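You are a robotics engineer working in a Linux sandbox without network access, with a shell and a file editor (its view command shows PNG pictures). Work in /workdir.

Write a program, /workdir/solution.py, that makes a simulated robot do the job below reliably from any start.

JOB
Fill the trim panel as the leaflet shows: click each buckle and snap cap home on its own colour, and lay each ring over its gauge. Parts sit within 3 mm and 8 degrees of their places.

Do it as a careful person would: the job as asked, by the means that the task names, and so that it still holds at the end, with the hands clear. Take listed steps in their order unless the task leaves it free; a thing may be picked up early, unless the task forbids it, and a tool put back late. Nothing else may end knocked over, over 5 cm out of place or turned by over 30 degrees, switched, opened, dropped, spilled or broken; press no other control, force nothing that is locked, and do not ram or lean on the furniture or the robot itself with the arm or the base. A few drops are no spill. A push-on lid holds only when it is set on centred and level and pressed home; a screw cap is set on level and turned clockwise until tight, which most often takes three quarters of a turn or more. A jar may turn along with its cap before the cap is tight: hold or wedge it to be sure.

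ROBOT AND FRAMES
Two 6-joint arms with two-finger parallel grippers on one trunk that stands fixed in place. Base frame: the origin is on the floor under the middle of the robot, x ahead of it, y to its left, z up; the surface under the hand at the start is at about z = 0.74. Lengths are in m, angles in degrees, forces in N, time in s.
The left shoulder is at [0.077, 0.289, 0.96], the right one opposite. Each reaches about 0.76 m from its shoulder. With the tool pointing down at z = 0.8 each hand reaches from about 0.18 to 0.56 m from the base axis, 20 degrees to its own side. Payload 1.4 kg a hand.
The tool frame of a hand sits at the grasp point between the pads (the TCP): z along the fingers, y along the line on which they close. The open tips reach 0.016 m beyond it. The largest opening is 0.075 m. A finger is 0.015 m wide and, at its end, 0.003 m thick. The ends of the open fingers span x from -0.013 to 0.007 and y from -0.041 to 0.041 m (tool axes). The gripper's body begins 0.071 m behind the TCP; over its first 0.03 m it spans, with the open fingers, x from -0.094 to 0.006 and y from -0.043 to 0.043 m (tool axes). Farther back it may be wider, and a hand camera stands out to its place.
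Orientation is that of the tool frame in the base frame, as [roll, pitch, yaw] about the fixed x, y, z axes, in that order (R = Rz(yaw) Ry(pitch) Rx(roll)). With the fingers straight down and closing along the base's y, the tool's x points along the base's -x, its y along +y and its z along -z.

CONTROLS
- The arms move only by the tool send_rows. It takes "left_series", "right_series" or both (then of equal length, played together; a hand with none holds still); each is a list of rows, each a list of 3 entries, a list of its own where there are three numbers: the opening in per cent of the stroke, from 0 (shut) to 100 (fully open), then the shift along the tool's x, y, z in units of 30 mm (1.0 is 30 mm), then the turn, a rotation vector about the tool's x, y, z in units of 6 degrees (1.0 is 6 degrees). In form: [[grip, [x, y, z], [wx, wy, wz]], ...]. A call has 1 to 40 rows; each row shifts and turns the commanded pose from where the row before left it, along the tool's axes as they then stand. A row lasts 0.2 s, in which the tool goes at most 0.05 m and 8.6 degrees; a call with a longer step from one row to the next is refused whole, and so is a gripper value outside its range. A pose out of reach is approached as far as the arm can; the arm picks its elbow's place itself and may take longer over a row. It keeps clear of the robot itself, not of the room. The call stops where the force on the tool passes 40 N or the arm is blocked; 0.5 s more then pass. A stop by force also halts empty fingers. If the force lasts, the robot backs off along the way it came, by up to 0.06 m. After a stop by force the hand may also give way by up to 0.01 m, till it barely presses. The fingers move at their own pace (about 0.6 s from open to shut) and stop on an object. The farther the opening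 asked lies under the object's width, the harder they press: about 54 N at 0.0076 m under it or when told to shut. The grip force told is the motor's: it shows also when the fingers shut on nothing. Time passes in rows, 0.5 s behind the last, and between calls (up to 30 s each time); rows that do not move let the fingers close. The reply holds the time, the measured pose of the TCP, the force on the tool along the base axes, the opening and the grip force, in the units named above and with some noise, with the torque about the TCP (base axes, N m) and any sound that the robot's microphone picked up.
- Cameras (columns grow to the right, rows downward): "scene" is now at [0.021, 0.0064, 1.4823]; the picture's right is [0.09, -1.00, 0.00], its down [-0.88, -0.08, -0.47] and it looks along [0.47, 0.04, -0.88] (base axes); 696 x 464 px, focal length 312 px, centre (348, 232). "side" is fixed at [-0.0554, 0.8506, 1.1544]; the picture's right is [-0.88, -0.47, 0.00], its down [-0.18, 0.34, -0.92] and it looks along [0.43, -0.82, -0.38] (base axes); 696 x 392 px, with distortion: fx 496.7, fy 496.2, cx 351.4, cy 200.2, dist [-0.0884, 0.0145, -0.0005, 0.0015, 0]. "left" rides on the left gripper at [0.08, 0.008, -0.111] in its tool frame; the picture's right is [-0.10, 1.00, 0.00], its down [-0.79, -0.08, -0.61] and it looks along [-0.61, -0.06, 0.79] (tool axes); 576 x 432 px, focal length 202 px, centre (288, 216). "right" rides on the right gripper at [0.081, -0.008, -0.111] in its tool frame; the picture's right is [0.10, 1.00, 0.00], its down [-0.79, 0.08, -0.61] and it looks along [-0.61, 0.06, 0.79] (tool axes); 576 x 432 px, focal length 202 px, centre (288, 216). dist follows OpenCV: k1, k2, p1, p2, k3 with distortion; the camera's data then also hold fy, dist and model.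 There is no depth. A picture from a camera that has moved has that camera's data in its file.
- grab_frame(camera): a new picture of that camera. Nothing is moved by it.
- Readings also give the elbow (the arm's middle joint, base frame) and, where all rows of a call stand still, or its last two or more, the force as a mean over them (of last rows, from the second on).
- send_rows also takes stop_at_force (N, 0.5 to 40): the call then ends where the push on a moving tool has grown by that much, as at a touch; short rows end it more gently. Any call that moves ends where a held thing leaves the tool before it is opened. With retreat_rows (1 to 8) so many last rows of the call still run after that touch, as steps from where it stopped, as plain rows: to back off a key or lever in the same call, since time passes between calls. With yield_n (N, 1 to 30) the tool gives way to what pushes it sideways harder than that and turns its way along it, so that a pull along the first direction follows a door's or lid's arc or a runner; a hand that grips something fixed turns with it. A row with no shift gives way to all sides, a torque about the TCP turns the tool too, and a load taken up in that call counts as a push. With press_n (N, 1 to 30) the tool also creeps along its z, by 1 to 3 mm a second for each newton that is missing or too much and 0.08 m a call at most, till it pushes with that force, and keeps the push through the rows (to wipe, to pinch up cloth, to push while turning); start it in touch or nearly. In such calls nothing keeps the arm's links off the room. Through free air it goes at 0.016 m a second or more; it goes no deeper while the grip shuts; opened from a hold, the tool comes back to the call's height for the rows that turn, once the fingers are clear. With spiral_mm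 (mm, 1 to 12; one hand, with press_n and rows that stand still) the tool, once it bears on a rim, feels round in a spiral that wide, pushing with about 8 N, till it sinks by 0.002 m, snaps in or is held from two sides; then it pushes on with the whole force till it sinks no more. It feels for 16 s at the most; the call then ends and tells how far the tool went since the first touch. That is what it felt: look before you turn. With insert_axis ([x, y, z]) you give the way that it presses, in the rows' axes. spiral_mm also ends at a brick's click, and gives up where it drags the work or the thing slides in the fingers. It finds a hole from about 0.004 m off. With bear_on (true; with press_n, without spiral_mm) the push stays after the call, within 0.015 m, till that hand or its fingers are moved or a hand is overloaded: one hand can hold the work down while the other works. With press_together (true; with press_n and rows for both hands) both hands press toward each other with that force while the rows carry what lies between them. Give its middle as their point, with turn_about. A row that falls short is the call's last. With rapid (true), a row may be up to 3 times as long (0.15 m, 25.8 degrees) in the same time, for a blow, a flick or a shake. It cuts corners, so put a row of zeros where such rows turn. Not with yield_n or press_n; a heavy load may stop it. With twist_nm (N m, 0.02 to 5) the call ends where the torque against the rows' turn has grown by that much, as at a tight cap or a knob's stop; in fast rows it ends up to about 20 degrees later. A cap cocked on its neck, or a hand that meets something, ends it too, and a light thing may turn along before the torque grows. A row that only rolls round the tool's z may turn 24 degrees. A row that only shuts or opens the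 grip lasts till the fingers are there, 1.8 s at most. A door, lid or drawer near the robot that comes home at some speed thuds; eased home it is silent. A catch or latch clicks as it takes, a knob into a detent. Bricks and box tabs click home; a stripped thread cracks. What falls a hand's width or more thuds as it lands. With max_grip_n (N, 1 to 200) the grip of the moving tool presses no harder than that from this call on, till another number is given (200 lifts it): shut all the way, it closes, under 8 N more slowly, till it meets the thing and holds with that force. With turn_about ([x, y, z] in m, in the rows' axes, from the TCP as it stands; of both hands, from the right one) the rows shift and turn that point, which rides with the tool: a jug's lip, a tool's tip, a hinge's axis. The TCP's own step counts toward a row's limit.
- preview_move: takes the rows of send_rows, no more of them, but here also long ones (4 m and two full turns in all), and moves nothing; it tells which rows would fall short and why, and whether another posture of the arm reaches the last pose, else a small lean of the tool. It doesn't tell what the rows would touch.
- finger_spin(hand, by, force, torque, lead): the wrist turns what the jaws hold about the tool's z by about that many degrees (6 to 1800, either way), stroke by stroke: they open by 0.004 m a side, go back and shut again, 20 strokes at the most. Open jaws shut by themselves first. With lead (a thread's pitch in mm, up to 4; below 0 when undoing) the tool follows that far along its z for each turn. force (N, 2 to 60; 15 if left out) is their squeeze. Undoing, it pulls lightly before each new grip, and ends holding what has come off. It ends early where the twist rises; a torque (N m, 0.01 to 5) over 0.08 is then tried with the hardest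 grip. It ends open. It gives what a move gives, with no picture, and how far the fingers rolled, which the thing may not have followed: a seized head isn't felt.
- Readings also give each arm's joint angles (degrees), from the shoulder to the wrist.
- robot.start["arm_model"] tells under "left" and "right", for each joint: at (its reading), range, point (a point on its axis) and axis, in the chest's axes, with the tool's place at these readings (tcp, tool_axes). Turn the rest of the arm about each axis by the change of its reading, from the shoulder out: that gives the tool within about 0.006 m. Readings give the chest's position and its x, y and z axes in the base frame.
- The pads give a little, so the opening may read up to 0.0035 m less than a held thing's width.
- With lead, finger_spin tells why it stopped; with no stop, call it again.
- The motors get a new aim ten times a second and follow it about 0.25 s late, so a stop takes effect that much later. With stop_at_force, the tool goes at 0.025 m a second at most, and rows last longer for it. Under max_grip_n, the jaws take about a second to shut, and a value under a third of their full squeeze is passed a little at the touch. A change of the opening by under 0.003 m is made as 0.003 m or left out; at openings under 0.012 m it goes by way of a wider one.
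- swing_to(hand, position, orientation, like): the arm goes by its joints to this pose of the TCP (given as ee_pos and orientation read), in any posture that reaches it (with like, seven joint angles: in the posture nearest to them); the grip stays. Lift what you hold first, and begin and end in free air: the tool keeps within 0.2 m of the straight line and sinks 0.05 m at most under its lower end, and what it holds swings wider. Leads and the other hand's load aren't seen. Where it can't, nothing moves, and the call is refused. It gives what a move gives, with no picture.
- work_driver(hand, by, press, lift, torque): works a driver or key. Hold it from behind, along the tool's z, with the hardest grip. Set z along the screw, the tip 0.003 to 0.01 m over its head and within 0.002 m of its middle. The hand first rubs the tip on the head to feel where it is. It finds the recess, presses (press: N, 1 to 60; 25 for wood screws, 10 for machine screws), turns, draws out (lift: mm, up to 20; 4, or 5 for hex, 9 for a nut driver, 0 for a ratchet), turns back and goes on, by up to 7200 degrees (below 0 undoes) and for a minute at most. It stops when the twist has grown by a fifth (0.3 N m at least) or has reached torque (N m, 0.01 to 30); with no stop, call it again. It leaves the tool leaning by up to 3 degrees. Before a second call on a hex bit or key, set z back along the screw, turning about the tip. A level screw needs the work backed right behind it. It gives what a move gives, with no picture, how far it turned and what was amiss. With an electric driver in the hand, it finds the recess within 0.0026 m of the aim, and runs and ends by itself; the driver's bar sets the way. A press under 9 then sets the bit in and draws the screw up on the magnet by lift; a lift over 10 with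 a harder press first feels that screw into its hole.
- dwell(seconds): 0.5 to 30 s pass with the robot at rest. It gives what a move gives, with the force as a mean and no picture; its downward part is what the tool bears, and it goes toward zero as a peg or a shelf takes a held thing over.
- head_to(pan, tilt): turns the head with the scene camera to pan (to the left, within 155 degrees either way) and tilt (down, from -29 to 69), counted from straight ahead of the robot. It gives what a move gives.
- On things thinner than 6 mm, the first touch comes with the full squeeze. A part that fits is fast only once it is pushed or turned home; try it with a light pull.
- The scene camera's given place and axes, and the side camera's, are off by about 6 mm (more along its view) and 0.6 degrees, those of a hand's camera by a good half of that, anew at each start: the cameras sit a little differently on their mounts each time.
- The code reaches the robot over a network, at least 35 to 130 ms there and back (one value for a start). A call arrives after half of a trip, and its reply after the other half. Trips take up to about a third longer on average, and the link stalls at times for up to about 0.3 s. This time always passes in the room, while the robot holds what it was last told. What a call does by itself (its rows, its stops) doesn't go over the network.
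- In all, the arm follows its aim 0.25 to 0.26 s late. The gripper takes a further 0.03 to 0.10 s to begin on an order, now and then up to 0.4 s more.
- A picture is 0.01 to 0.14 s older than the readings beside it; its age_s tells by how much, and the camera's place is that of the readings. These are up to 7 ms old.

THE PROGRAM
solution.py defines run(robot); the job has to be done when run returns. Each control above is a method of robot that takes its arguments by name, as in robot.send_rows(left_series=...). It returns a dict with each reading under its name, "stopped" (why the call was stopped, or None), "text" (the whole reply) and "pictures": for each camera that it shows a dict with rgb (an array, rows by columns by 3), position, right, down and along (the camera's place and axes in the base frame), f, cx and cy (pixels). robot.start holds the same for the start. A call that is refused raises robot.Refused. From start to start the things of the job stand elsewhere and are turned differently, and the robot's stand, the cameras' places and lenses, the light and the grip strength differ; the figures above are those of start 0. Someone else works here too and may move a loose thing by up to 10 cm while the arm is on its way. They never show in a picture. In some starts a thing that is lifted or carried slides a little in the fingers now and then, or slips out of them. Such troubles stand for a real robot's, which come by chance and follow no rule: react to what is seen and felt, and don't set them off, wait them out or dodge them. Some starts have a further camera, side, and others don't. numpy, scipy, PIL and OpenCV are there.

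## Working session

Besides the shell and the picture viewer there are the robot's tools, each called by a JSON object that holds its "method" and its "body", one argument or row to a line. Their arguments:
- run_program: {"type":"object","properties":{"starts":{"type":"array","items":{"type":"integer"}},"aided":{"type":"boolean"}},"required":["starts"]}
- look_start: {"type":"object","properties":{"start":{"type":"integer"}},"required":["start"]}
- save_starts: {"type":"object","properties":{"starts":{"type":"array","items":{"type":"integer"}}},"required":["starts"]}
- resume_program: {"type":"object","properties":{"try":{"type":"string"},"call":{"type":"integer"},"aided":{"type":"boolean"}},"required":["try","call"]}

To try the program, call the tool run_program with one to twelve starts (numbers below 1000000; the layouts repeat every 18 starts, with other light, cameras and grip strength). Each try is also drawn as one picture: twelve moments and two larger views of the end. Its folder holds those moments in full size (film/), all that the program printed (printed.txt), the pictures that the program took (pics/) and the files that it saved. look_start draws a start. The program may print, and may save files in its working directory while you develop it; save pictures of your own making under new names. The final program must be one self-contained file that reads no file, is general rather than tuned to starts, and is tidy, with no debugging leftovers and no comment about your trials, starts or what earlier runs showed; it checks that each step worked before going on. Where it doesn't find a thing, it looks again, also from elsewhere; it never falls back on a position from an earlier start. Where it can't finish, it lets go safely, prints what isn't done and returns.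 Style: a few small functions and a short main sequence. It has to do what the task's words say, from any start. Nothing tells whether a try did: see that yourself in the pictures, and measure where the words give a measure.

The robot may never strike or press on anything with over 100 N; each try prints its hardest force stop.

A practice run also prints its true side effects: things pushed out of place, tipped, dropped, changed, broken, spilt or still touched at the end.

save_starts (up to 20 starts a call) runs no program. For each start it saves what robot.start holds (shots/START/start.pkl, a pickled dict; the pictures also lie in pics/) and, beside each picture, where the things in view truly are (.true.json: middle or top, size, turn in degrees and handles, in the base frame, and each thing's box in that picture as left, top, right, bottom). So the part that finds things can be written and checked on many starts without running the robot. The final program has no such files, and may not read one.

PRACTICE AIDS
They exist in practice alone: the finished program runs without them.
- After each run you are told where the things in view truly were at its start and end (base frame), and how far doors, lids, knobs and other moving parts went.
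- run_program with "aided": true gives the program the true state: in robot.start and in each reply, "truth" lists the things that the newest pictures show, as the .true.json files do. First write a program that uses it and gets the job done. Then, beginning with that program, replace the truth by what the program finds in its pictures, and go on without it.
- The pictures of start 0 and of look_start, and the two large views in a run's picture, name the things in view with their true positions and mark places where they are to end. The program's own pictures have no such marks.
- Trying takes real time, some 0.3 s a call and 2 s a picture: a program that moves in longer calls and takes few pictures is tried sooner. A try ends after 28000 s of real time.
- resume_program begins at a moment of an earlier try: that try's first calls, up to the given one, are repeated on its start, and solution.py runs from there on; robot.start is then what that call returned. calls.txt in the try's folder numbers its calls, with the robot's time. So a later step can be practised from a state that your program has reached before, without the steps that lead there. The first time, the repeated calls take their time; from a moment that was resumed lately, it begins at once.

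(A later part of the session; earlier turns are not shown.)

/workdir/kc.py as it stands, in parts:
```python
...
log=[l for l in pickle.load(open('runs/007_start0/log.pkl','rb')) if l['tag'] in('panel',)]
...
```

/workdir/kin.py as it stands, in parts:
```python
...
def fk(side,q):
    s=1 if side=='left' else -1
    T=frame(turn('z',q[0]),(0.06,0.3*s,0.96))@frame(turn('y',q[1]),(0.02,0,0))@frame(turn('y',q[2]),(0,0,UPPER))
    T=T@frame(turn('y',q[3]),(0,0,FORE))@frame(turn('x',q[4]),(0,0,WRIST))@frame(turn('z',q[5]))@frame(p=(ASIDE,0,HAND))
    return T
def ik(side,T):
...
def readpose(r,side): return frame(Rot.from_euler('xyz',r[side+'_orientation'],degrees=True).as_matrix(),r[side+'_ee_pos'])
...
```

```bash
cd /workdir && cat ba.py && cat ba3.py && cat fing.py && cat kc2.py
```

```text
from vis0 import *
from scipy.optimize import least_squares
from scipy.sparse import lil_matrix
import sys
np.set_printoptions(precision=2,suppress=True,linewidth=170)
SOCK=['blue','red','white','green','black','yellow']; STUD=['yellow','green','red','black','blue','white']
par=dict(hx=118,hy=208,t=3,sx0=-83,sx1=-45,sw=18,sz0=8,sz1=20,sp=66,dx=21,dr=13,dz=4,dp=66,kx0=5,kx1=37,ky=198,kz=3.5,
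  gx=80,gp=80,gz=9,gr=17,sq=14,sqx=80,dx0=67,dcx=76,drr=17,tx0=66,tx1=102,tw=20,ox=80,ol=11,orr=7,gc=1)
def model(v):
    a=dict(zip(par,np.array(v)/1000)); g=type('G',(),a)
    M=[edges(box(-g.hx,g.hx,-g.hy,g.hy,[20,30,20,30]),[(0,0),(0,g.t)],'panel','table'),
       edges(box(g.kx0,g.kx1,-g.ky,g.ky,[3,30,3,30]),[(0,g.kz)],'strip','panel')]
    for i in range(6):
        y=(2.5-i)*g.sp
        M.append(edges(box(g.sx0,g.sx1,y-g.sw,y+g.sw,[7,0,7,8]),[(0,g.sz0),(0,g.sz1)],SOCK[i],'panel'))
        M.append(edges(arc(g.dx,(2.5-i)*g.dp,g.dr,14),[(0,g.dz)],STUD[i],'strip'))
    pr=[(0,g.t),(0,g.gz-g.gc),(-g.gc,g.gz)]
    sh=[arc(g.gx,2*g.gp,g.gr,16),arc(g.dcx,g.gp,g.drr,10,-85,85),box(g.dx0,1,g.gp-.015,g.gp+.015,[0,0,0,6]),box(g.sqx-g.sq,g.sqx+g.sq,-g.sq,g.sq,[4]*4),
        outline([(g.tx0,-g.gp-g.tw),(g.tx1,-g.gp),(g.tx0,-g.gp+g.tw)],[4,4,4]),
        arc(g.ox,-2*g.gp+g.ol,g.orr,4,0,180),arc(g.ox,-2*g.gp-g.ol,g.orr,4,180,360),box(g.ox-g.orr,g.ox+g.orr,-2*g.gp-g.ol,-2*g.gp+g.ol,[0,4,0,4])]
    M+=[edges(s,pr,'orange','panel') for s in sh]
    return join(M)
def handmask(l):
    g=cv2.cvtColor(l['pic']['rgb'],cv2.COLOR_RGB2GRAY)
    m=np.zeros(g.shape,np.uint8); dy=0 
    w=l['r'][l['side']+'_width']
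    T=inv(campose(l['pic']))@readpose(l['r'],l['side'])
    for s in (-1,1):
        P=np.array([(0.009,s*(w/2-.003),0.02),(0.009,s*(w/2+.009),0.02),(0.009,s*(w/2+0.03),-0.071),(0.009,s*(w/2-0.003),-0.071),(-0.09,s*(w/2-0.003),-0.071),(-0.013,s*(w/2-.003),0.02)])
        cv2.fillConvexPoly(m,cv2.convexHull(pix(l['pic'],apply(T,P)).astype(np.int32)),1)
    m[280:,130:460]=1
    return cv2.dilate(m,np.ones((7,7)))>0
def coarse(l,M,T):
    p=l['pic']; img=cv2.GaussianBlur(l['img'],(0,0),2.0)
    best=(-1,None)
    for roll in np.radians(np.arange(-6,6.1,2)):
      for dz in (-.01,0,.01):
        T1=twist([0,0,dz,0,0,roll])@T
        k,q,n=silhouette(p,M,T1)
        for a in np.radians(np.arange(-6,6.1,.75)):
            Ts=[twist([0,0,0,a,b,0]) for b in np.radians(np.arange(-6,6.1,.75))]
            uv=np.array([pix(p,apply(t,q)) for t in Ts])
            g=((sample(img,uv-n*1.5)-sample(img,uv+n*1.5))*M[2]).sum(-1)
            s=np.clip(g,-15,15).sum(1)
            if s.max()>best[0]: best=(s.max(),Ts[s.argmax()]@T1)
    return best[1]
def refine(l,M,T,spans=(6,5,4,3,3,2,2)):
    p=l['pic']
    for span in spans:
        k,q,n=silhouette(p,M,T); uv=pix(p,q)
        d,g=search(l['img'],uv,n,M[2],span,l['mask']); w=np.clip((g-4)/15,0,1)*(q[:,2]>.03)
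        J=np.stack([((pix(p,apply(twist(e*1e-5),q))-uv)*n).sum(1)/1e-5 for e in np.eye(6)],1)
        x=np.zeros(6)
        for _ in range(5):
            ww=w/(1+((d-J@x)/(span/4))**2); x=np.linalg.solve(J.T@(J*ww[:,None])+np.eye(6),J.T@(ww*d))
        T=twist(x)@T
    return T
def draw(l,M,T,s=3):
    im=cv2.resize(l['pic']['rgb'][...,::-1],None,fx=s,fy=s,interpolation=cv2.INTER_CUBIC)
    k,q,n=silhouette(l['pic'],M,T)
    for u in (pix(l['pic'],q)+.5)*s-.5: cv2.circle(im,tuple(int(round(a*8)) for a in np.clip(u,-1e4,1e4)),12,(255,0,255),-1,cv2.LINE_AA,3)
    return im
if __name__=='__main__':
    log=[l for l in pickle.load(open('runs/007_start0/log.pkl','rb')) if l['tag'] in('panel',)]
    v=np.array(list(par.values()),float); M=model(v)
    PAN=frame(p=(0.458,0.062,0.74))
    for l in log:
        l['img']=l['pic']['rgb'].astype(np.float32); l['mask']=handmask(l)
        l['T']=refine(l,M,coarse(l,M,inv(ortho(campose(l['pic'])))@PAN))
    pickle.dump([l['T'] for l in log],open('T0.pkl','wb'))
    cv2.imwrite('v/a.png',np.vstack([np.hstack([draw(log[i],M,log[i]['T'],1.5) for i in r]) for r in ((0,5),(12,30),(35,45))]))
from ba2 import *
COL['dark']=(0,0,0)
par=dict(hx=117,hy=209.5,sx0=-81.6,sw=17.9,sz1=12,sp=66,dx=18.3,dr=13.2,dz=3,dp=66,kx0=2,kx1=34.5,ky=200.4,kz=1.4,kz0=0,
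  gx=77.5,gp=80,gz=6.5,gr=16.8,sq=13.5,sqx=77.5,dx0=66.5,dcx=72,drr=16.3,tx0=65.5,tx1=101.4,tw=20.7,ox=77.5,ol=11.8,orr=6.9,gc=1.3,
  bx0=-26,bx1=-12,bz=12,pz=8,pr=2.5,sz0=1,**{f'x{i}':0 for i in range(1,6)},**{f'y{i}':0 for i in range(1,5)},**{f'z{i}':0 for i in range(1,6)})
COL['pin']=(200,200,200)
def model(v):
    a=dict(zip(par,np.array(v)/1000)); g=type('G',(),a)
    M=[edges(box(-g.hx,g.hx,-g.hy,g.hy,[20,30,20,30]),[(0,0)],'panel','table'),
       edges(box(g.kx0,g.kx1,-g.ky,g.ky,[3,30,3,30]),[(0,g.kz0),(0,g.kz)],'strip','panel')]
    for i in range(6):
        y=(2.5-i)*g.sp+a.get(f'y{i}',0); x=g.sx0+a.get(f'x{i}',0); z=g.sz1+a.get(f'z{i}',0)
        M.append(edges(box(x,x+.03,y-g.sw,y+g.sw,[6,0,6,6]),[(0,g.sz0),(0,z)],SOCK[i],'panel'))
        M.append(edges(box(x,x+.03,y-g.sw,y+g.sw,[0,0,0,6]),[(0,z)],SOCK[i],'dark'))
        M.append(edges(arc(g.dx,(2.5-i)*g.dp,g.dr,14),[(0,g.dz)],STUD[i],'strip'))
        if STUD[i] in('red','green','black','blue'): M.append(edges(arc(g.dx,(2.5-i)*g.dp,g.pr,6),[(0,g.pz)],'pin',STUD[i]))
    pr=[(0,0),(0,g.gz-g.gc),(-g.gc,g.gz)]
    sh=[arc(g.gx,2*g.gp,g.gr,16),arc(g.dcx,g.gp,g.drr,10,-85,85),box(g.dx0,1,g.gp-.015,g.gp+.015,[0,0,0,6]),box(g.sqx-g.sq,g.sqx+g.sq,-g.sq,g.sq,[4]*4),
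        outline([(g.tx0,-g.gp-g.tw),(g.tx1,-g.gp),(g.tx0,-g.gp+g.tw)],[4,4,4]),
        arc(g.ox,-2*g.gp+g.ol,g.orr,4,0,180),arc(g.ox,-2*g.gp-g.ol,g.orr,4,180,360),box(g.ox-g.orr,g.ox+g.orr,-2*g.gp-g.ol,-2*g.gp+g.ol,[0,4,0,4])]
    M+=[edges(s,pr,'orange','panel') for s in sh]
    return join(M)
if __name__=='__main__':
    log=[l for l in pickle.load(open('runs/007_start0/log.pkl','rb')) if l['tag'] in('panel',)]
    for l,T in zip(log,pickle.load(open('T1.pkl','rb'))[1]):
        l['img']=l['pic']['rgb'].astype(np.float32); l['mask']=handmask(l); l['T']=T@frame(p=(0,0,.0005))
    v=np.array(list(par.values()),float); names=list(par)
    free=[i for i,n in enumerate(names) if n not in('sp','bx0','bx1','bz')]
    v,sd=bundle(log,model,v,free,[3,3,3,2,2,2,2,1.5,1.5])
    print({n:round(float(a),2) for n,a in zip(names,v)}); print(sd)
    def top(l,c,z,hx=0.026,hy=.2,res=0.00023):
        X,Y=np.meshgrid(np.arange(hx,-hx,-res),np.arange(hy,-hy,-res),indexing='ij')
        return sample(np.ascontiguousarray(l['pic']['rgb'][...,::-1]),pix(l['pic'],apply(l['T'],np.stack([X+c,Y,X*0+z],-1))))
    ims=[top(log[0],.0775,.0065),top(log[45],.0775,.0065),top(log[45],-.02,.012),top(log[30],-.02,.012),top(log[30],-.062,.012),top(log[35],-.062,.012)]
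    for im in ims:
        for a in range(-20,21,10):
            for b in range(-200,200,10): cv2.circle(im,(int(round((200-b)/.23)),int(round((26-a)/.23))),1,(255,0,255),-1)
    cv2.imwrite('v/a.png',np.vstack(ims))
from vis0 import *
from scipy.optimize import least_squares
np.set_printoptions(precision=2,suppress=True,linewidth=190)
def tw(x): return twist(np.r_[x[:3]/1000,np.radians(x[3:])])
def untw(T): return np.r_[T[:3,3]*1000,np.degrees(Rot.from_matrix(T[:3,:3]).as_rotvec())]
V0=np.array([(5,26,-45),(4,8,-12),(3,2,15),(3,0,15),(-10,0,2),(-40,0,-35)],float)
def fingers(V,w):
    X,N,D=[],[],[]
    for s in(-1,1):
        P=(V/1000+[0,w/2,0])*[1,s,1]
        for i,(n,out) in enumerate([(8,(0,s,0)),(8,(0,s,0)),(1,(1,0,1)),(4,(0,-s,0)),(8,(0,-s,0))]):
            for t in np.linspace(0,1,n+2)[1:-1]: X.append([P[i]+t*(P[i+1]-P[i])]); N.append(out); D.append(P[i+1]-P[i] if i!=2 else (0,1,0))
    return np.array(X),np.array(N,float),-np.ones((len(X),3))/3**.5,np.array(D,float)
NOM={'left':tw(np.array([80.4,7.8,-111.3,-28.46,-31.33,91.75])),'right':tw(np.array([80.4,-7.8,-111.7,-30.6,-27.7,81.08]))}
views=[];mounts=[]
for i in range(18):
    s=pickle.load(open(f'shots/{i}/start.pkl','rb'))
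    for side in('left','right'):
        views.append(dict(pic=s['pictures'][side],w=0.075,m=len(mounts))); mounts.append(side)
for l in pickle.load(open('runs/007_start0/log.pkl','rb')):
    if l['tag']=='grip' and l['r'][l['side']+'_width']>0.01: views.append(dict(pic=l['pic'],w=l['r'][l['side']+'_width'],m=int(l['side']=='right')))
for v in views: v['img']=v['pic']['rgb'].astype(np.float32)
V=V0.copy(); Y=np.zeros((len(mounts),6))
def Tof(v,Y): return inv(NOM[mounts[v['m']]]@tw(Y[v['m']]))
for v in views[:36]:
    M=fingers(V,v['w']); img=cv2.GaussianBlur(v['img'],(0,0),1.5); best=-1e9
    for dz in(-6,-3,0,3,6):
      k,q,n=silhouette(v['pic'],M,Tof(v,Y*0))
      c=np.array([(a,b,dz) for a in np.arange(-10,10.1) for b in np.arange(-10,10.1)])
      uv=pix(v['pic'],q[None]-c[:,None]/1000); g=np.clip(((sample(img,uv-n*1.5)-sample(img,uv+n*1.5))*M[2]).sum(-1),-30,30).sum(1)
      if g.max()>best: best=g.max(); Y[v['m'],:3]=c[g.argmax()]
for span in(5,5,4,3,3,2,2,2):
    rows=[];rhs=[];W=[]
    for v in views:
        p=v['pic'];T=Tof(v,Y);M=fingers(V,v['w']);k,q,n=silhouette(p,M,T);uv=pix(p,q)
        d,g=search(v['img'],uv,n,M[2],span); w=np.clip((g-4)/15,0,1)
        J=np.zeros((len(d),18+Y.size))
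        for j in range(18): J[:,j]=((pix(p,apply(T,fingers(V+.01*np.eye(18)[j].reshape(6,3),v['w'])[0][:,0]))-uv)*n).sum(1)/.01
        for j in range(6):
            Y2=Y.copy();Y2[v['m'],j]+=.01; J[:,18+6*v['m']+j]=((pix(p,apply(Tof(v,Y2),M[0][:,0]))-uv)*n).sum(1)/.01
        rows.append(J);rhs.append(d);W.append(w)
    J=np.vstack(rows);d=np.concatenate(rhs);w=np.concatenate(W)
    sv=np.full((6,3),5.); sv[:,2]=.3; sv[3:,1]=1; sv[2:4]=(5,1,1);sv[4:,2]=5;sv[1,2]=5
    pr=(0.3/np.r_[sv.ravel(),np.tile([3,3,3,.4,.4,.4],len(Y))])**2; cur=np.r_[(V-V0).ravel(),Y.ravel()]; x=cur*0
    for _ in range(4):
        ww=w/(1+((d-J@x)/(span/4))**2); x=np.linalg.solve(J.T@(J*ww[:,None])+np.diag(pr),J.T@(ww*d)-pr*cur)
    V+=x[:18].reshape(6,3);Y+=x[18:].reshape(-1,6)
print(V,np.median(abs(d-J@x)[w>.5])); print(Y[:4]); print(Y[0::2].mean(0),Y[1::2].mean(0),Y.std(0))
from ba import draw
ims=[]
for v in [views[i] for i in (0,1,31,38,42,13)]:
    ims.append(draw(v,fingers(V,v['w']),Tof(v,Y),4)[680:1160,720:1560])
cv2.imwrite('v/a.png',np.vstack([np.hstack(ims[i:i+2]) for i in(0,2,4)]))
exec(open('kc.py').read().split('x=np.zeros(64)')[0])
x=np.zeros(64); x[:2]=446,53
mode=(1,1,0)
x=least_squares(res,x,args=(mode,),loss='soft_l1',max_nfev=8).x
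print(x[:4])
full=pickle.load(open('runs/007_start0/log.pkl','rb')); cams={}
for i,l in enumerate(full):
    y=x[4:34] if l['side']=='left' else x[34:64]
    q=ik(l['side'],ortho(campose(l['pic']))@inv(MOUNT[l['side']])); qc=ik(l['side'],l['cmd'])
    dq=y[6:12]+y[12:18]*grav(l['side'],q)+y[18:24]*np.clip((qc-q)/.3,-1,1)
    cams[i]=fk(l['side'],q+dq)@MOUNT[l['side']]@tw(y[:6])
pickle.dump(cams,open('cams.pkl','wb'))
```

View /workdir/start0/pics/000_scene.png

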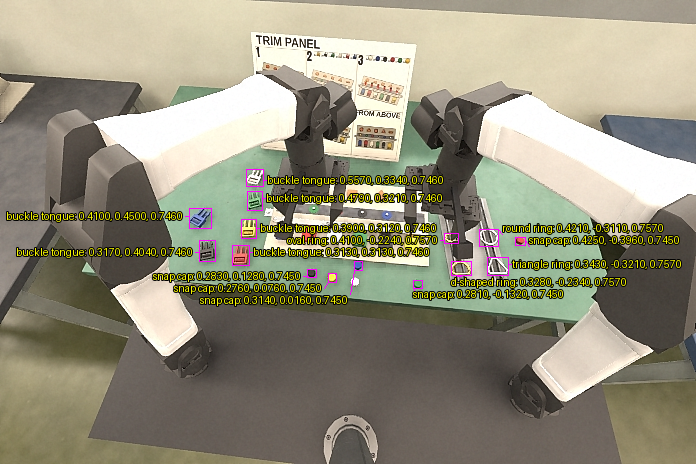

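```bash
cd /workdir && cat kc.py && cat z.py && cat rect.py && cat e4.py && ls runs/007_start0 runs/007_start0/pics | head -30 && python3 -c "
import pickle,cv2,numpy as np
L=pickle.load(open('runs/007_start0/log.pkl','rb'))
s=pickle.load(open('runs/007_start0/scene.pkl','rb'))
print(type(s), s.keys() if isinstance(s,dict) else len(s))
ims=[L[i]['pic']['rgb'][...,::-1] for i in (0,28,33,45,72,76)]
cv2.imwrite('v/a.png',np.vstack([np.hstack(ims[:3]),np.hstack(ims[3:])]))
"
```

```text
from vis0 import *
from scipy.optimize import least_squares
np.set_printoptions(precision=2,suppress=True,linewidth=190)
log=[l for l in pickle.load(open('runs/007_start0/log.pkl','rb')) if l['tag'] in('panel',)]
v,Ts=pickle.load(open('T1.pkl','rb'))
def untw(T): return np.r_[T[:3,3]*1000,np.degrees(Rot.from_matrix(T[:3,:3]).as_rotvec())]
def tw(x): return twist(np.r_[x[:3]/1000,np.radians(x[3:])])
for l,T in zip(log,Ts):
    l['T']=T; l['pose']=readpose(l['r'],l['side']); l['q']=ik(l['side'],l['pose']); l['qc']=ik(l['side'],l['cmd'])
    l['mount']=inv(l['pose'])@ortho(campose(l['pic']))
for side in('left','right'):
    ms=np.array([untw(l['mount']) for l in log if l['side']==side]); print(side,ms.mean(0),ms.std(0))
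MOUNT={s:tw(np.mean([untw(l['mount']) for l in log if l['side']==s],0)) for s in('left','right')}
for l in log:
    l['pose']=ortho(campose(l['pic']))@inv(MOUNT[l['side']]); l['q']=ik(l['side'],l['pose'])
def grav(side,q):
    # rough gravity torques
    ms=[]; 
    def U(q):
        s=np.radians(np.cumsum(q[1:4])); T=fk(side,q)
        z1=UPPER*np.cos(s[0]); z2=z1+FORE*np.cos(s[1]); z3=(T@[-0.03,0,-0.11,1])[2]-0.96
        return 9.81*(1.2*z1*.5+1.0*(z1+z2)/2+0.6*z2+0.9*z3)
    return np.array([(U(q+e*.01)-U(q-e*.01))/np.radians(.02) for e in np.eye(6)])
for l in log: l['g']=grav(l['side'],l['q'])
def res(x,mode,full=False):
    PAN=frame(turn('z',x[3]),(x[0]/1000,x[1]/1000,0.743+x[2]/1000)); out=[]
    for l in log:
        y=x[4:34] if l['side']=='left' else x[34:64]
        dq=y[6:12]+y[12:18]*l['g']*mode[0]+y[18:24]*np.clip((l['qc']-l['q'])/.3,-1,1)*mode[1]+y[24:30]*np.tanh(l['g']/.1)*mode[2]
        true=PAN@inv(l['T'])@inv(MOUNT[l['side']]@tw(y[:6]))
        if full: out.append(np.r_[ik(l['side'],true)-l['q']-dq,untw(inv(true)@fk(l['side'],l['q']+dq))])
        else: out.append(untw(inv(true)@fk(l['side'],l['q']+dq))*[1,1,1,4,4,4])
    if full: return np.array(out)
    return np.r_[np.ravel(out),x[2]/1,x[4:]*.1]
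x=np.zeros(64); x[:2]=458,62
for mode in((0,0,0),(1,0,0),(1,1,0),(1,0,1),(1,1,1)):
    r=least_squares(res,x,args=(mode,),loss='soft_l1',max_nfev=12); x=r.x
    F=res(x,mode,True)
    print(mode,'rms joint',F[:,:6].std(0),'rms pose',F[:,6:].std(0),'panel',x[:4])
    print(x[4:34].reshape(5,6)); print(x[34:].reshape(5,6))
    if mode==(1,0,0):
        for l,f in list(zip(log,F))[:26]: print(l['q'].round(0),l['qc']-l['q'],f[:6],l['g'][1:5])
import cv2,sys,numpy as np
def crop(f,x0,y0,x1,y1,s,rot=False):
    im=cv2.imread(f)[y0:y1,x0:x1]
    im=cv2.resize(im,None,fx=s,fy=s,interpolation=cv2.INTER_CUBIC)
    return im
if __name__=='__main__':
    a=sys.argv
    cv2.imwrite(a[7] if len(a)>7 else 'v/a.png',crop(a[1],*map(int,a[2:6]),float(a[6])))
import cv2,numpy as np,pickle,sys
def proj(p,P):
    R=np.array([p['right'],p['down'],p['along']]); q=(P-p['position'])@R.T
    return np.stack([p['f']*q[...,0]/q[...,2]+p['cx']-.5,p['f']*q[...,1]/q[...,2]+p['cy']-.5],-1)
def top(p,x0,x1,y0,y1,z,res):
    X,Y=np.meshgrid(np.arange(x1,x0,-res),np.arange(y1,y0,-res),indexing='ij')
    uv=proj(p,np.stack([X,Y,np.full_like(X,z)],-1)).astype(np.float32)
    im=cv2.remap(np.ascontiguousarray(p['rgb'][...,::-1]),uv[...,0],uv[...,1],cv2.INTER_CUBIC)
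    return im
def grid(im,x0,x1,y0,y1,res,d=0.05):
    for x in np.arange(np.ceil(x0/d)*d,x1,d):
        r=int(round((x1-x)/res)); cv2.line(im,(0,r),(12,r),(0,0,255)); cv2.putText(im,'%.2f'%x,(14,r+4),0,.4,(0,0,255))
    for y in np.arange(np.ceil(y0/d)*d,y1,d):
        c=int(round((y1-y)/res)); cv2.line(im,(c,0),(c,12),(0,0,255)); cv2.putText(im,'%.2f'%y,(c-14,24),0,.4,(0,0,255))
    return im
if __name__=='__main__':
    out=[]
    for i in (13,9,15):
        s=pickle.load(open(f'shots/{i}/start.pkl','rb'))
        b=(0.38,0.82,-0.55,0.5)
        out.append(grid(top(s['pictures']['scene'],*b,0.745,0.0008),*b,0.0008))
    cv2.imwrite('v/a.png',np.vstack(out))
def run(robot):
    L,R=Arm(robot,'left'),Arm(robot,'right')
    R.go(tool([0.28,-0.42,0.96]))
    L.go(tool([0.28,0.42,0.96]))
    log=[]; rng=np.random.default_rng(1)
    robot.head_to(pan=0,tilt=58)
    save('scene.pkl',robot.grab_frame(camera='scene'))
    def shot(A,T,tag):
        q=ik(A.side,T)
        if q is None or q[2]<20 or q[3]>97 or abs(q[5])>110: return False
        if (T@[0.097,0,-0.098,1])[2]<0.785: return False
        A.go(T,hold=3)
        g=robot.grab_frame(camera=A.side)
        log.append(dict(side=A.side,r={k:v for k,v in A.r.items() if k!='pictures'},cmd=T,pic=g['pictures'][A.side],tag=tag))
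        return True
    for A,s in ((L,1),(R,-1)):
        n=0
        while n<26:
            p=[rng.uniform(0.36,0.62),0.05+s*rng.uniform(-0.12,0.2),rng.uniform(0.805,0.88)]
            n+=shot(A,tool(p,rng.uniform(-40,15)*s,rng.uniform(-10,40)),'panel')
        if s==1:
            for p,y,t in [([0.313,0.313,0.80],7,0),([0.313,0.313,0.785],7,0),([0.313,0.313,0.785],7,25),([0.25,0.313,0.79],7,-20),([0.39,0.312,0.785],7,0),([0.39,0.312,0.785],60,10),([0.39,0.312,0.785],-60,10),([0.41,0.45,0.785],-23,0),([0.41,0.45,0.785],60,20),([0.479,0.321,0.785],24,15),([0.557,0.334,0.785],-10,25),([0.317,0.404,0.785],19,0)]:
                shot(A,tool(p,y,t),'tongue')
        else:
            for p,y,t in [([0.328,-0.234,0.80],7,0),([0.41,-0.224,0.795],7,0),([0.492,-0.214,0.795],7,15),([0.421,-0.311,0.795],7,0),([0.343,-0.321,0.795],7,0),([0.343,-0.321,0.795],7,25),([0.40,-0.27,0.795],70,25),([0.45,-0.27,0.83],7,10),([0.425,-0.396,0.785],0,10),([0.281,-0.132,0.785],30,10)]:
                shot(A,tool(p,y,t),'ring')
        A.go(tool([0.28,0.42*s,0.96]))
        for g in (100,60,40,20,0):
            A.grip=g; shot(A,tool([0.40,0.1*s+0.04,0.86],0,10),'grip')
        A.grip=100
        A.go(tool([0.28,0.42*s,0.96]))
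    save('log.pkl',log)
runs/007_start0:
calls.txt
film
film.png
log.pkl
pics
printed.txt
scene.pkl
solution.py

runs/007_start0/pics:
000_left.json
000_left.png
000_right.json
000_right.png
000_scene.json
000_scene.png
000_side.json
000_side.png
005_scene.json
005_scene.png
007_left.json
007_left.png
009_left.json
009_left.png
012_left.json
012_left.png
014_left.json
014_left.png
016_left.json
<class 'dict'> dict_keys(['stopped', 'text', 'taken', 'truth', 'pictures'])
```

View /workdir/v/a.png

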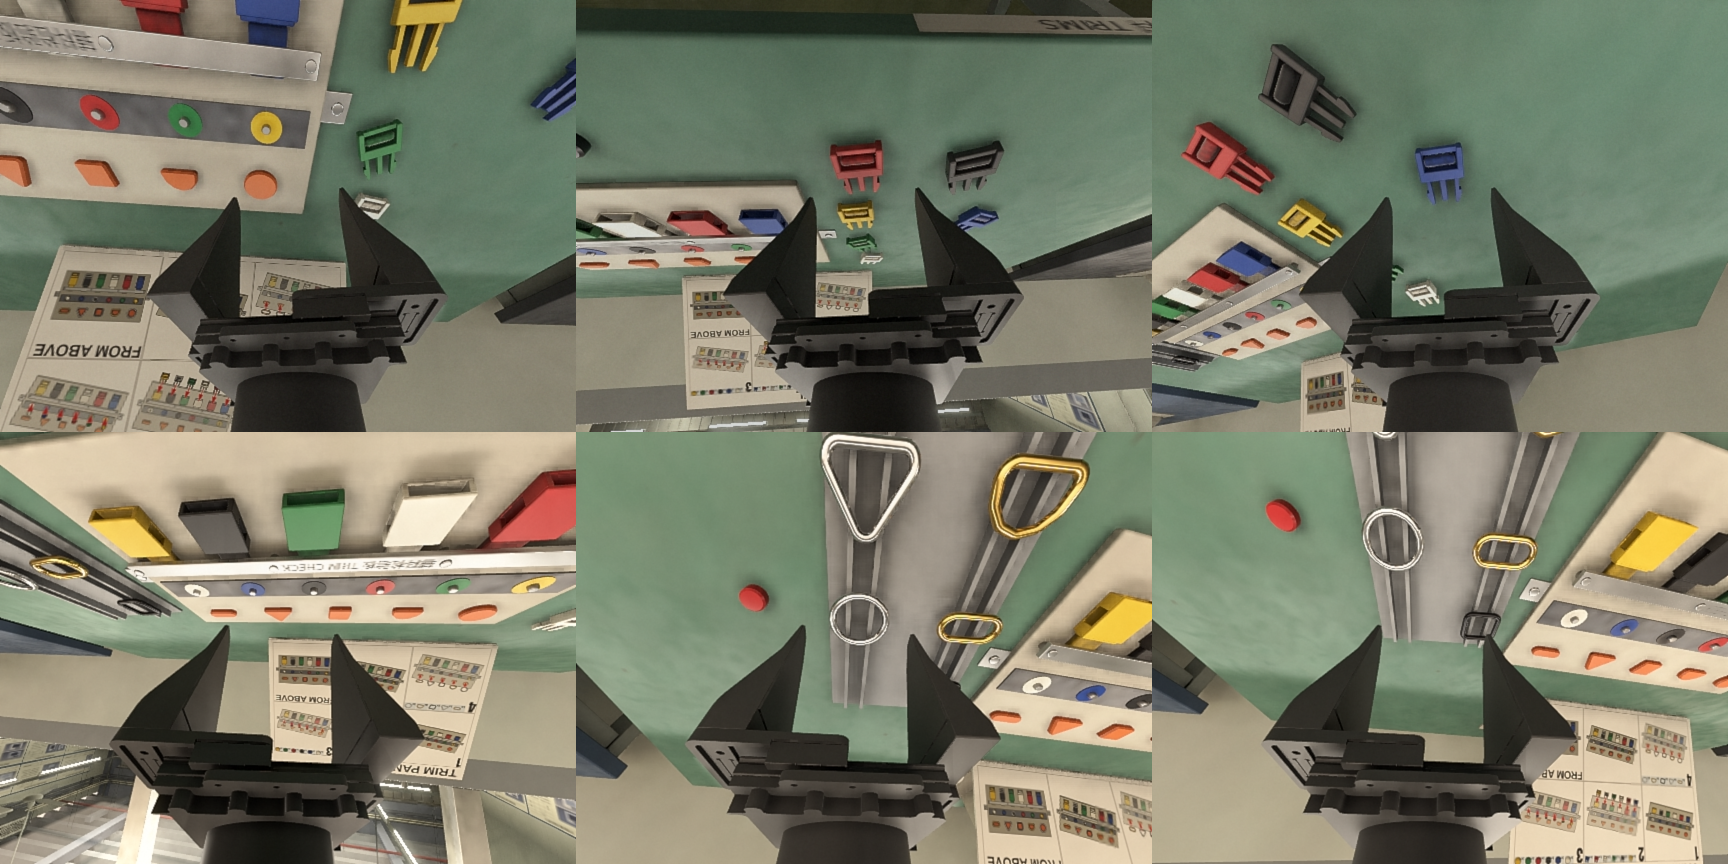

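```bash
cd /workdir && cat > ks.py <<'E'
from vis0 import *
np.set_printoptions(precision=2,suppress=True,linewidth=190)
log=pickle.load(open('runs/007_start0/log.pkl','rb'))
def jac(side,q):
    T=fk(side,q); J=[]
    for e in np.eye(6):
        T2=fk(side,q+e*.01); J.append(np.r_[T2[:3,3]-T[:3,3],Rot.from_matrix(T2[:3,:3]@T[:3,:3].T).as_rotvec()]/np.radians(.01))
    return np.array(J).T
for side in('left','right'):
    D=[];Tq=[];Q=[]
    for l in log:
        if l['side']!=side: continue
        q=ik(side,readpose(l['r'],side)); qc=ik(side,l['cmd'])
        W=np.r_[l['r'][side+'_wrist_force'],l['r'][side+'_wrist_torque']]
        D.append(np.radians(qc-q)); Tq.append(jac(side,q).T@W);Q.append(q)
    D=np.array(D);Tq=np.array(Tq)
    for j in range(6):
        A=np.c_[D[:,j],np.ones(len(D))]; c=np.linalg.lstsq(A,Tq[:,j],rcond=None)[0]
        print(side,j,c,np.std(Tq[:,j]-A@c).round(3),np.std(Tq[:,j]).round(3))
    for i in range(14): print(np.round(Q[i]),np.degrees(D[i]),Tq[i])
print(log[3]['r']['text'])
E
python3 ks.py; python3 -c "
import pickle
s=pickle.load(open('/workdir/shots/0/start.pkl','rb')); print(s.keys()); print(s['arm_model']['left'])"
```

```text
left 0 [-37.02  -0.03] 0.344 0.394
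left 1 [20.7   0.28] 0.523 0.746
left 2 [-114.05   -0.35] 0.88 2.279
left 3 [24.4   0.32] 1.694 1.735
left 4 [-2.61  0.01] 0.167 0.171
left 5 [-7.24  0.01] 0.17 0.188
[ -7.  47.  61.  67.  -1. -19.] [-0.28  1.55 -1.33  0.29 -0.84 -0.66] [-0.1   0.82  2.33  1.89  0.06  0.19]
[-13.  59.  36.  92.  -0.  -5.] [-0.35  2.05 -2.26  1.49  0.61  0.63] [ 0.29  1.83  3.32  2.79 -0.18  0.02]
[-34.  55.  45.  54. -26. -41.] [-0.23  1.42 -1.37 -0.83 -1.16 -0.58] [ 1.26  1.31  2.89  2.45 -0.36  0.47]
[-21.  42.  77.  24.   6.   8.] [ 0.21 -2.04  0.72 -0.66  1.02  0.48] [-0.36 -0.2  -2.26 -1.61  0.01 -0.05]
[-10.  33.  82.  33.   7.  13.] [ 0.04 -1.22  0.66  0.65  0.84  0.55] [-0.15 -0.11 -1.88 -1.52 -0.02 -0.01]
[-25.  33.  81.  37.   4.   7.] [-0.11 -1.16 -1.01  0.29 -0.72 -0.68] [-0.86  1.28  1.17  0.42  0.33  0.01]
[-17.  17.  97.  53.  -5. -24.] [ 0.54 -1.32  0.59  0.79 -0.64 -0.46] [-0.21 -0.43 -2.32 -1.83  0.14 -0.09]
[-49.  46.  56.  55. -22. -43.] [-0.21  1.37 -0.53  0.1  -1.33 -0.79] [ 0.51  1.14  2.92  2.32 -0.1   0.37]
[-45.  36.  79.  40. -27. -43.] [ 0.03 -1.7   0.99 -0.8  -1.03  0.5 ] [-0.38 -0.31 -2.22 -1.68  0.32 -0.32]
[-33.  26.  85.  50.  -6. -16.] [ 0.12 -1.6   0.65  0.95  0.47  0.44] [ 0.02 -0.13 -1.91 -1.64 -0.02 -0.18]
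[-33.   5. 114.  34. -19. -32.] [ 0.26 -1.03  0.91 -1.16 -1.04 -0.67] [-0.75 -0.12 -1.78 -1.24  0.39 -0.1 ]
[-32.  46.  54.  47.  -3.  -4.] [ 0.31  2.2  -2.46  1.67  0.59  0.43] [-0.47  1.32  3.18  2.48  0.1  -0.06]
[-19.  28.  95.  51.  -1.   0.] [ 0.4  -1.37  0.16  0.68  0.68  0.77] [-0.31 -0.02 -1.7  -1.49  0.14 -0.15]
[-41.  47.  53.  54.  -9. -19.] [-0.07  1.5  -1.25  1.12 -0.72 -0.48] [ 0.45  1.26  2.94  2.35 -0.11  0.26]
right 0 [-27.51   0.08] 0.245 0.275
right 1 [29.16  0.3 ] 0.73 1.025
right 2 [-99.09  -0.01] 1.408 2.361
right 3 [43.27  0.49] 1.867 1.932
right 4 [-2.76 -0.04] 0.112 0.117
right 5 [-7.68 -0.03] 0.146 0.175
[27. 20. 98. 48.  7. 28.] [-0.03  0.85 -0.79 -0.72  0.81  0.61] [-0.07  0.74  2.1   1.43  0.02 -0.21]
[25. 42. 71. 69.  0. 13.] [-0.47  1.34 -1.23  0.74 -0.78 -0.71] [ 0.4   1.05  2.64  1.88 -0.08  0.04]
[48. 35. 82. 43. 31. 53.] [ 0.14 -0.22 -0.59 -0.32  1.14  1.02] [ 0.37  0.15 -0.38 -0.28 -0.23 -0.03]
[45. 63. 31. 83.  3. 38.] [-0.39  1.24 -0.72  0.26 -0.77 -0.48] [ 0.49  1.82  3.34  3.08 -0.07 -0.27]
[47. 60. 41. 66. 16. 45.] [ 0.3  -2.3   1.46 -1.22  0.88  0.71] [ 0.16 -0.72 -2.43 -2.36 -0.11  0.25]
[ 23.  33.  88.  30.  -7. -13.] [-0.27 -1.63  0.6  -0.68 -1.09 -0.88] [-0.01 -0.41 -2.43 -1.68  0.06  0.01]
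[45. 51. 49. 72.  8. 52.] [-0.02  2.04 -2.22  1.3   0.67  0.63] [-0.34  1.62  3.39  2.75  0.14 -0.49]
[29. 41. 68. 76.  1. -4.] [-0.05 -1.42  0.42  0.69 -0.77 -0.63] [-0.16 -1.07 -2.83 -2.12  0.12  0.01]
[25. 56. 31. 70.  8. 19.] [-0.39  2.71 -3.43  0.7   0.71  0.8 ] [ 0.41  1.57  3.32  3.27 -0.16 -0.22]
[38. 51. 49. 70.  5. 24.] [-0.13 -1.56  0.38  0.72 -0.72  0.76] [-0.12 -0.94 -2.73 -2.49  0.1   0.11]
[36. 56. 34. 79.  2. 10.] [-0.35  1.77 -1.78  0.82 -0.77 -0.67] [ 0.71  2.08  3.75  3.3  -0.23  0.02]
[39. 56. 49. 80.  0.  4.] [ 0.2  -0.16  0.7   0.34 -0.49 -0.64] [ 0.2  -1.14 -1.65 -1.09 -0.08  0.12]
[37. 56. 33. 86.  0. 11.] [-0.07  0.81 -1.33  0.67  0.54  0.82] [ 0.09  1.89  2.73  2.15 -0.05 -0.15]
[27. 56. 46. 49. 15. 26.] [-0.07  1.16  0.52 -0.62  0.83  0.77] [ 0.33 -1.3  -1.31 -0.69 -0.15  0.02]
time_s: 15.5
left_ee_pos: [0.5456, 0.105, 0.8105]
left_orientation: [179.8, 36.4, 149.5]
left_wrist_force: [7.8, -4.1, -2.0]
left_mean force: [8.38, -3.66, -2.46]
left_wrist_torque: [0.08, 0.08, 0.11]
left_width: 0.075
left_gripper_force: 0.0
left_joint angles: [20.8, 42.4, 0.0, 91.0, 10.6, 84.5, -7.8]
left_elbow: [0.2449, 0.23, 1.1549]
right_ee_pos: [0.2756, -0.4179, 0.9597]
right_orientation: [179.9, -0.4, 179.6]
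right_wrist_force: [-3.3, 2.2, -0.7]
right_mean force: [-2.57, 2.0, -1.63]
right_wrist_torque: [-0.04, 0.05, -0.04]
right_width: 0.075
right_gripper_force: 0.1
right_joint angles: [-24.4, 3.5, 0.0, 105.7, 71.2, 90.1, -24.1]
right_elbow: [0.093, -0.3149, 1.2241]
left joints allow a turn about the tool's z of: [110.0, -130.0]
chest position: [0.0001, -0.0001, 0.96]
chest axes: [[1.0, 0.0, 0.0], [0.0, 1.0, 0.0], [0.0, 0.0, 1.0]]
head pan, tilt: [0.0, 58.0]
dict_keys(['stopped', 'text', 'time_s', 'left_ee_pos', 'left_orientation', 'left_wrist_force', 'left_wrist_torque', 'left_width', 'left_gripper_force', 'left_joint angles', 'left_elbow', 'right_ee_pos', 'right_orientation', 'right_wrist_force', 'right_wrist_torque', 'right_width', 'right_gripper_force', 'right_joint angles', 'right_elbow', 'chest position', 'chest axes', 'head pan, tilt', 'pictures', 'arm_model'])
{'at': [32.09, 17.16, 0.0, 89.56, 73.07, 89.23, 31.36], 'range': [[-148.0, 173.0], [-88.0, 118.0], [0.0, 0.0], [2.0, 175.0], [-88.0, 88.0], [2.0, 178.0], [-118.0, 118.0]], 'point': [[0.06, 0.3, -0.0409], [0.0769, 0.2894, 0.0], [0.0769, 0.2894, 0.0], [0.1429, 0.248, 0.2523], [0.3563, 0.1141, 0.2392], [0.39, 0.093, 0.1654], [0.3564, 0.1135, 0.1299]], 'axis': [[0.0, 0.0, -1.0], [0.5313, 0.8472, 0.0], [0.0, 0.0, 0.0], [0.5313, 0.8472, 0.0], [0.5313, 0.8472, 0.0], [0.8472, -0.5313, 0.0037], [0.004, 0.0134, 0.9999]], 'slides': [False, False, False, False, False, False, False], 'tcp': [0.3119, 0.1123, -0.0009], 'tool_axes': [[-0.9999, 0.0128, 0.0038], [0.0128, 0.9998, -0.0134], [-0.004, -0.0134, -0.9999]]}
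```

```bash
cd /workdir && cat e2.py e3.py; ls runs; head -c 5000 runs/005_start0/printed.txt; echo; echo; head -c 6000 runs/006_start0/printed.txt
```

```text
def run(robot):
    L, Rr = Arm(robot,'left'), Arm(robot,'right')
    r=Rr.move([0.28,-0.42,0.96],DOWN)
    L.r=r
    r=L.move([0.40,0.3,0.85],DOWN)
    for tilt in (0,15,30,45,60):
        R=Ry(-tilt)@DOWN
        r=L.move([0.40+0.24*np.sin(np.radians(tilt)),0.3,0.90],R)
        p0,R0=L.pose()
        rows=[[100,(R0.T@np.array([0,0,0.76-p0[2]])/0.03).tolist(),[0,0,0]]]+[[100,(R0.T@np.array([0.01,0,0])/0.03).tolist(),[0,0,0]]]*25
        g=robot.preview_move(left_series=rows)
        print(tilt,p0,g['text'][:1500], list(g))
    R=Ry(-30)@DOWN
    r=L.move([0.55,0.3,0.86],R)
    for i in range(12):
        p0,R0=L.pose()
        r=L.send([[100,(R0.T@np.array([0.02,0,0])/0.03).tolist(),[0,0,0]]])
        print(r['left_ee_pos'],r['left_orientation'],r['left_joint angles'],r['stopped'],r['text'].split('time_s')[0])
    print(r['text'])
    r=L.move([0.55,0.3,0.86],R)
    for x in (0.66,0.68,0.69,0.70,0.71,0.72):
        try:
            r=robot.swing_to(hand='left',position=[x,0.3,0.82],orientation=Rot.from_matrix(R).as_euler('xyz',degrees=True).tolist())
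            print(x,r['left_ee_pos'],r['left_orientation'],r['left_joint angles'],r['stopped'],r['text'].split('time_s')[0])
        except robot.Refused as e: print(x,e)
def run(robot):
    np.set_printoptions(precision=2,suppress=True,linewidth=170)
    L,R=Arm(robot,'left'),Arm(robot,'right')
    R.go(tool([0.28,-0.42,0.96]))
    T0=tool([0.45,0.12,0.82],0,15)
    L.go(T0)
    def show(tag):
        q=ik('left',L.pose()); qc=ik('left',L.cmd)
        print(tag,'t',L.r['time_s'],'q-q0',q-q0,'cmd-q',qc-q,'mm',(L.pose()[:3,3]-T0[:3,3])*1000,'F',L.r['left_wrist_force'])
    q0=ik('left',T0); show('arrive')
    for i in range(3):
        L.r=robot.dwell(seconds=1+i*2); show('dwell')
    for d in [0.3,0.6,0.9,1.2,1.5,2,2.5,3,4,3.7,3.4,3,2.5,2,1.5,1,0.5,0,-1,-2,-3,-4,0]:
        L.go(fk('left',q0+d*np.array([.5,.5,-.5,1,1,1]))); show('step %.1f'%d)
    rng=np.random.default_rng(0)
    for amp,n in [(1,8),(1,16),(0.6,12),(1.5,16),(1,8),(1,16),(0.6,12),(1.5,16)]:
        L.go(fk('left',q0+rng.normal(size=6)*[3,1,1,3,3,3]))
        L.go(T0); show('before')
        rows=[];A=T0
        for i in range(n+1):
            B=fk('left',q0+amp*np.array([1.2,1.2,1.2,3,3,3])*(1-i/n)*(-1)**i)
            rows+=rows_between(A,B,100,step=0.05,deg=8.6); A=B
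        L.r=robot.send_rows(left_series=rows[:40]); assert len(rows)<=40; show('dither %s %s %d'%(amp,n,len(rows)))
002_start1
003_start0
004_start0
005_start13
006_start0
007_start0


arrive t 3.7 q-q0 [-0.42 -0.52  0.76  2.7   1.05 -0.99] cmd-q [ 0.42  0.52 -0.76 -2.7  -1.05  0.99] mm [-16.1   0.   -0.1] F [-6.0, 3.3, 0.0]
dwell t 5.3 q-q0 [-0.35 -0.57  0.87  0.76  0.8  -0.94] cmd-q [ 0.35  0.57 -0.87 -0.76 -0.8   0.94] mm [-8.6 -2.2  0.1] F [-4.7, 1.3, 0.1]
dwell t 8.8 q-q0 [-0.36 -0.58  0.85  0.71  0.76 -0.94] cmd-q [ 0.36  0.58 -0.85 -0.71 -0.76  0.94] mm [-8.2 -2.3  0.3] F [-4.1, 1.8, -0.4]
dwell t 14.4 q-q0 [-0.31 -0.5   0.61  0.86  0.77 -0.89] cmd-q [ 0.31  0.5  -0.61 -0.86 -0.77  0.89] mm [-7.5 -2.2  0.7] F [-5.5, 1.8, 0.7]
step 0.3 t 15.2 q-q0 [-0.31 -0.56  0.72  0.73  0.7  -0.59] cmd-q [ 0.46  0.71 -0.87 -0.43 -0.4   0.89] mm [-7.4 -1.8  0.7] F [-3.2, 0.1, 0.1]
step 0.6 t 15.9 q-q0 [-0.29 -0.37  0.44  0.92  0.74 -0.19] cmd-q [ 0.59  0.67 -0.74 -0.32 -0.14  0.79] mm [-7.  -1.7  0.5] F [-6.9, 2.1, -1.1]
step 0.9 t 16.7 q-q0 [-0.02 -0.48  0.58  0.84  0.85 -0.12] cmd-q [ 0.47  0.93 -1.03  0.06  0.05  1.02] mm [-6.5  0.   0.7] F [-6.3, 1.7, 0.1]
step 1.2 t 17.4 q-q0 [ 0.06 -0.46  0.57  0.83  0.86  0.34] cmd-q [ 0.54  1.06 -1.17  0.37  0.34  0.86] mm [-6.2  0.8  0.6] F [-7.8, 2.0, 0.1]
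step 1.5 t 18.2 q-q0 [ 0.1  -0.38  0.48  0.84  0.85  0.68] cmd-q [ 0.65  1.13 -1.23  0.66  0.65  0.82] mm [-5.8  1.3  0.4] F [-6.6, 1.4, 1.1]
step 2.0 t 18.9 q-q0 [ 0.55 -0.4   0.15  1.29  1.16  1.3 ] cmd-q [ 0.45  1.4  -1.15  0.71  0.84  0.7 ] mm [-4.6  3.9  1.9] F [-8.6, 3.0, 0.3]
step 2.5 t 19.7 q-q0 [ 0.58 -0.34  0.04  1.56  1.42  1.5 ] cmd-q [ 0.67  1.59 -1.29  0.94  1.08  1.  ] mm [-5.4  3.8  1.9] F [-7.0, 2.5, -0.4]
step 3.0 t 20.4 q-q0 [ 0.94  0.03 -0.3   2.27  1.99  2.08] cmd-q [ 0.56  1.47 -1.2   0.73  1.01  0.92] mm [-6.7  5.9  0.6] F [-8.1, 2.3, -1.0]
step 4.0 t 21.2 q-q0 [ 1.6   0.45 -0.47  2.88  3.12  3.15] cmd-q [ 0.4   1.55 -1.53  1.12  0.88  0.85] mm [-8.4  9.2 -1.6] F [-7.9, 1.8, 0.2]
step 3.7 t 22.0 q-q0 [ 1.66  0.53 -0.59  3.15  3.35  3.28] cmd-q [ 0.19  1.32 -1.26  0.55  0.35  0.42] mm [-9.1  9.3 -1.7] F [-6.1, 1.8, 0.4]
step 3.4 t 22.7 q-q0 [ 1.65  0.56 -0.63  3.17  3.35  3.27] cmd-q [ 0.05  1.14 -1.07  0.23  0.05  0.13] mm [-9.   9.2 -1.7] F [-6.8, 2.5, 0.0]
step 3.0 t 23.5 q-q0 [ 1.57  0.51 -0.58  3.11  3.21  3.2 ] cmd-q [-0.07  0.99 -0.92 -0.11 -0.21 -0.2 ] mm [-9.   9.  -1.6] F [-5.8, 1.6, 0.1]
step 2.5 t 24.2 q-q0 [ 1.46  0.53 -0.64  3.15  3.2   3.19] cmd-q [-0.21  0.72 -0.61 -0.65 -0.7  -0.69] mm [-9.2  8.2 -1.5] F [-3.8, 2.4, -0.6]
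step 2.0 t 25.0 q-q0 [ 1.3   0.48 -0.58  2.95  2.58  2.66] cmd-q [-0.3   0.52 -0.42 -0.95 -0.58 -0.66] mm [-8.4  8.1 -1.4] F [-1.1, 1.8, 1.2]
step 1.5 t 25.8 q-q0 [ 1.24  0.45 -0.55  2.37  2.39  2.35] cmd-q [-0.49  0.3  -0.2  -0.87 -0.89 -0.85] mm [-6.2  7.1 -1.3] F [-0.3, 1.3, 0.6]
step 1.0 t 26.5 q-q0 [ 1.01  0.4  -0.51  2.18  1.81  1.65] cmd-q [-0.51  0.1   0.01 -1.18 -0.81 -0.65] mm [-5.6  6.2 -1.1] F [-1.0, -0.1, 0.6]
step 0.5 t 27.3 q-q0 [ 0.75  0.46 -0.59  1.22  1.27  1.2 ] cmd-q [-0.5  -0.21  0.34 -0.72 -0.77 -0.7 ] mm [-1.7  3.8 -1.1] F [4.3, -0.5, 0.3]
step 0.0 t 28.2 q-q0 [ 0.47  0.42 -0.51  0.78  0.68  0.87] cmd-q [-0.47 -0.42  0.51 -0.78 -0.68 -0.87] mm [-0.5  2.6 -1. ] F [3.3, -1.4, 0.3]
step -1.0 t 29.0 q-q0 [ 0.16  0.46 -0.43  0.11  0.16 -0.05] cmd-q [-0.66 -0.96  0.93 -1.11 -1.16 -0.95] mm [ 1.2  0.2 -1.5] F [5.9, -0.7, -0.8]
step -2.0 t 29.7 q-q0 [-0.42  0.3   0.53 -1.14 -0.79 -1.04] cmd-q [-0.58 -1.3   0.47 -0.86 -1.21 -0.96] mm [ 0.4 -1.9 -4.1] F [6.8, -2.4, -0.3]
step -3.0 t 30.5 q-q0 [-1.07  0.29  0.69 -2.   -2.04 -2.06] cmd-q [-0.43 -1.79  0.81 -1.   -0.96 -0.94] mm [ 2.4 -5.  -4.3] F [7.2, -2.6, -2.0]
step -4.0 t 31.3 q-q0 [-1.53 -0.33  1.46 -2.94 -3.12 -3.26] cmd-q [-0.47 -1.67  0.54 -1.06 -0.88 -0.74] mm [ 3.  -6.6 -2.7] F [7.5, -3.5, -0.9]
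step 0.0 t 32.1 q-q0 [-0.44 -0.3   1.33 -1.15 -1.16 -1.09] cmd-q [ 0.44  0.3  -1.33  1.15  1.16  1.09] mm [-2.2  0.3 -3.2] F [-4.9, 2.8, -1.2]
before t 33.6 q-q0 [-0.08 -0.25  0.88 -0.21 -0.71  0.27] cmd-q [ 0.08  0.25 -0.88  0.21  0.71 -0.27] mm [-2.9  3.2 -1.9] F [-5.3, 2.1, 0.2]
dither 1 8 12 t 36.5 q-q0 [ 0.12 -0.28  0.63 -0.02  0.26 -0.01] cmd-q [-0.12  0.28 -0.63  0.02 -0.26  0.01] mm [-2.7  1.4 -0.7] F [-2.6, 1.3, 0.5]
before t 38.1 q-q0 [ 0.26 -0.25  0.1  -0.9  -0.62 -0.02] cmd-q [-0.26  0.25 -0.1   0.9   0.62  0.02] mm [5.  1.8 1.7] F [-1.5, 0.5, 0.2]
dither 1 16 23 t 43.2 q-q0 [ 0.04 -0.29  0.43  0.06  0.04 -0.18] cmd-q [-0.04  0.29 -0.43 -0.06 -0.04  0.18] mm [-1.9  0.9  0.2] F [-1.1, 0.9, -0.6]
before t 45.1 q-q0 [-0.02 -0.29 -0.18 -1.33 -0.66 -0.39] cmd-q [0.02 0.29 0.18 1.33 0.66 0.39] mm [ 7.5 -1.8  3.4] F [1.5, -0.7, 1.0]
dither 0.6 12 13 t 48.3 q-q0 [ 0.04 -0.23 -0.15 -0.24 -0.08  0.01] cmd-q [-0.04  0.23  0.15  0.24  0.08 -0.01] mm [ 2.5 -0.6  2.4] F [0.5, 0.5, 0.2]
before t 49.8 q-q0 [ 0.38 -0.28 -0.03  1.33 -0.81  0.45] cmd-q [-0.38  0.28  0.03 -1.33  0.81 -0.45] mm [-2.2  7.1  1.8] F [-0.3, -0.2, 2.2]
dither 1.5 16 29 t 56.2 q-q0 [-0.   -0.16 -0.14  0.44  0.17 -0.02] cmd-q [ 0.    0.16  0.14 -0.44 -0.17  0.02] mm [-0.8 -0.2  1.6] F [0.8, -1.2, 0.6]
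before t 57.7 q-q0 [ 0.63 -0.24 -0.   -1.2  -0.47 -0.  ] cmd-q [-0.63  0.24  0.    1.2   0.47  0.  ] mm [7.7 3.2 2.2] F [-1.0, 0.8, 0.5]
dither 1 8 12 t 60.7 q-q0 [ 0.01 -0.14  0.47 -0.06  0.13 -0.02] cmd-q [-0.01  0.14 -0.47  0.06 -0.13  0.02] mm [-2.2  0.7 -1. ] F [-4.7, 2.3, -1.7]
before t 62.2 q-q0 [-0.36 -0.15  0.46  0.96  0.09  0.1 ] cmd-q [ 0.36  0.15 -0.46 -0.96 -0.09 -0.1 ] mm [-7.2  0.2 -1.2] F [-0.8, 0.8, 0.2]
dither 1 16 23 t 67.3 q-q0 [-0.05 -0.24  0.57 -0.14  0.07 -0.07] cmd-q [ 0.05  0.24 -0.57  0.14 -0.07  0.07] mm [-2.3  0.4 -0.7] F [-2.2, 1.0, -0.9]
before t 69.2 q-q0 [-0.2  -0.19  0.5   1.07 -0.96  1.31] cmd-q [ 0.2   0.19 -0.5  -1.07  0.96 -1.31] mm [-5.9  5.2 -1. ] F [-0.7, -0.6, 0.0]
dither 0.6 12 13 t 72.4 q-q0 [ 0.01 -0.22  0.56  0.39  0.1   0.32] cmd-q [-0.01  0.22 -0.56 -0.39 -0.1  -0.32] mm [-4.2  1.9 -0.9] F [-2.7, 0.9, -0.6]
before t 74.1 q-q0 [ 0.39 -0.25  0.54 -0.46  1.68  1.55] cmd-q [-0.39  0.25 -0.54  0.46 -1.68 -1.55] mm [-1.5 -0.3 -0.4] F [-0.6, 0.9, 0.2]
dither 1.head: cannot open 'runs/005_start0/printed.txt' for reading: No such file or directory
```

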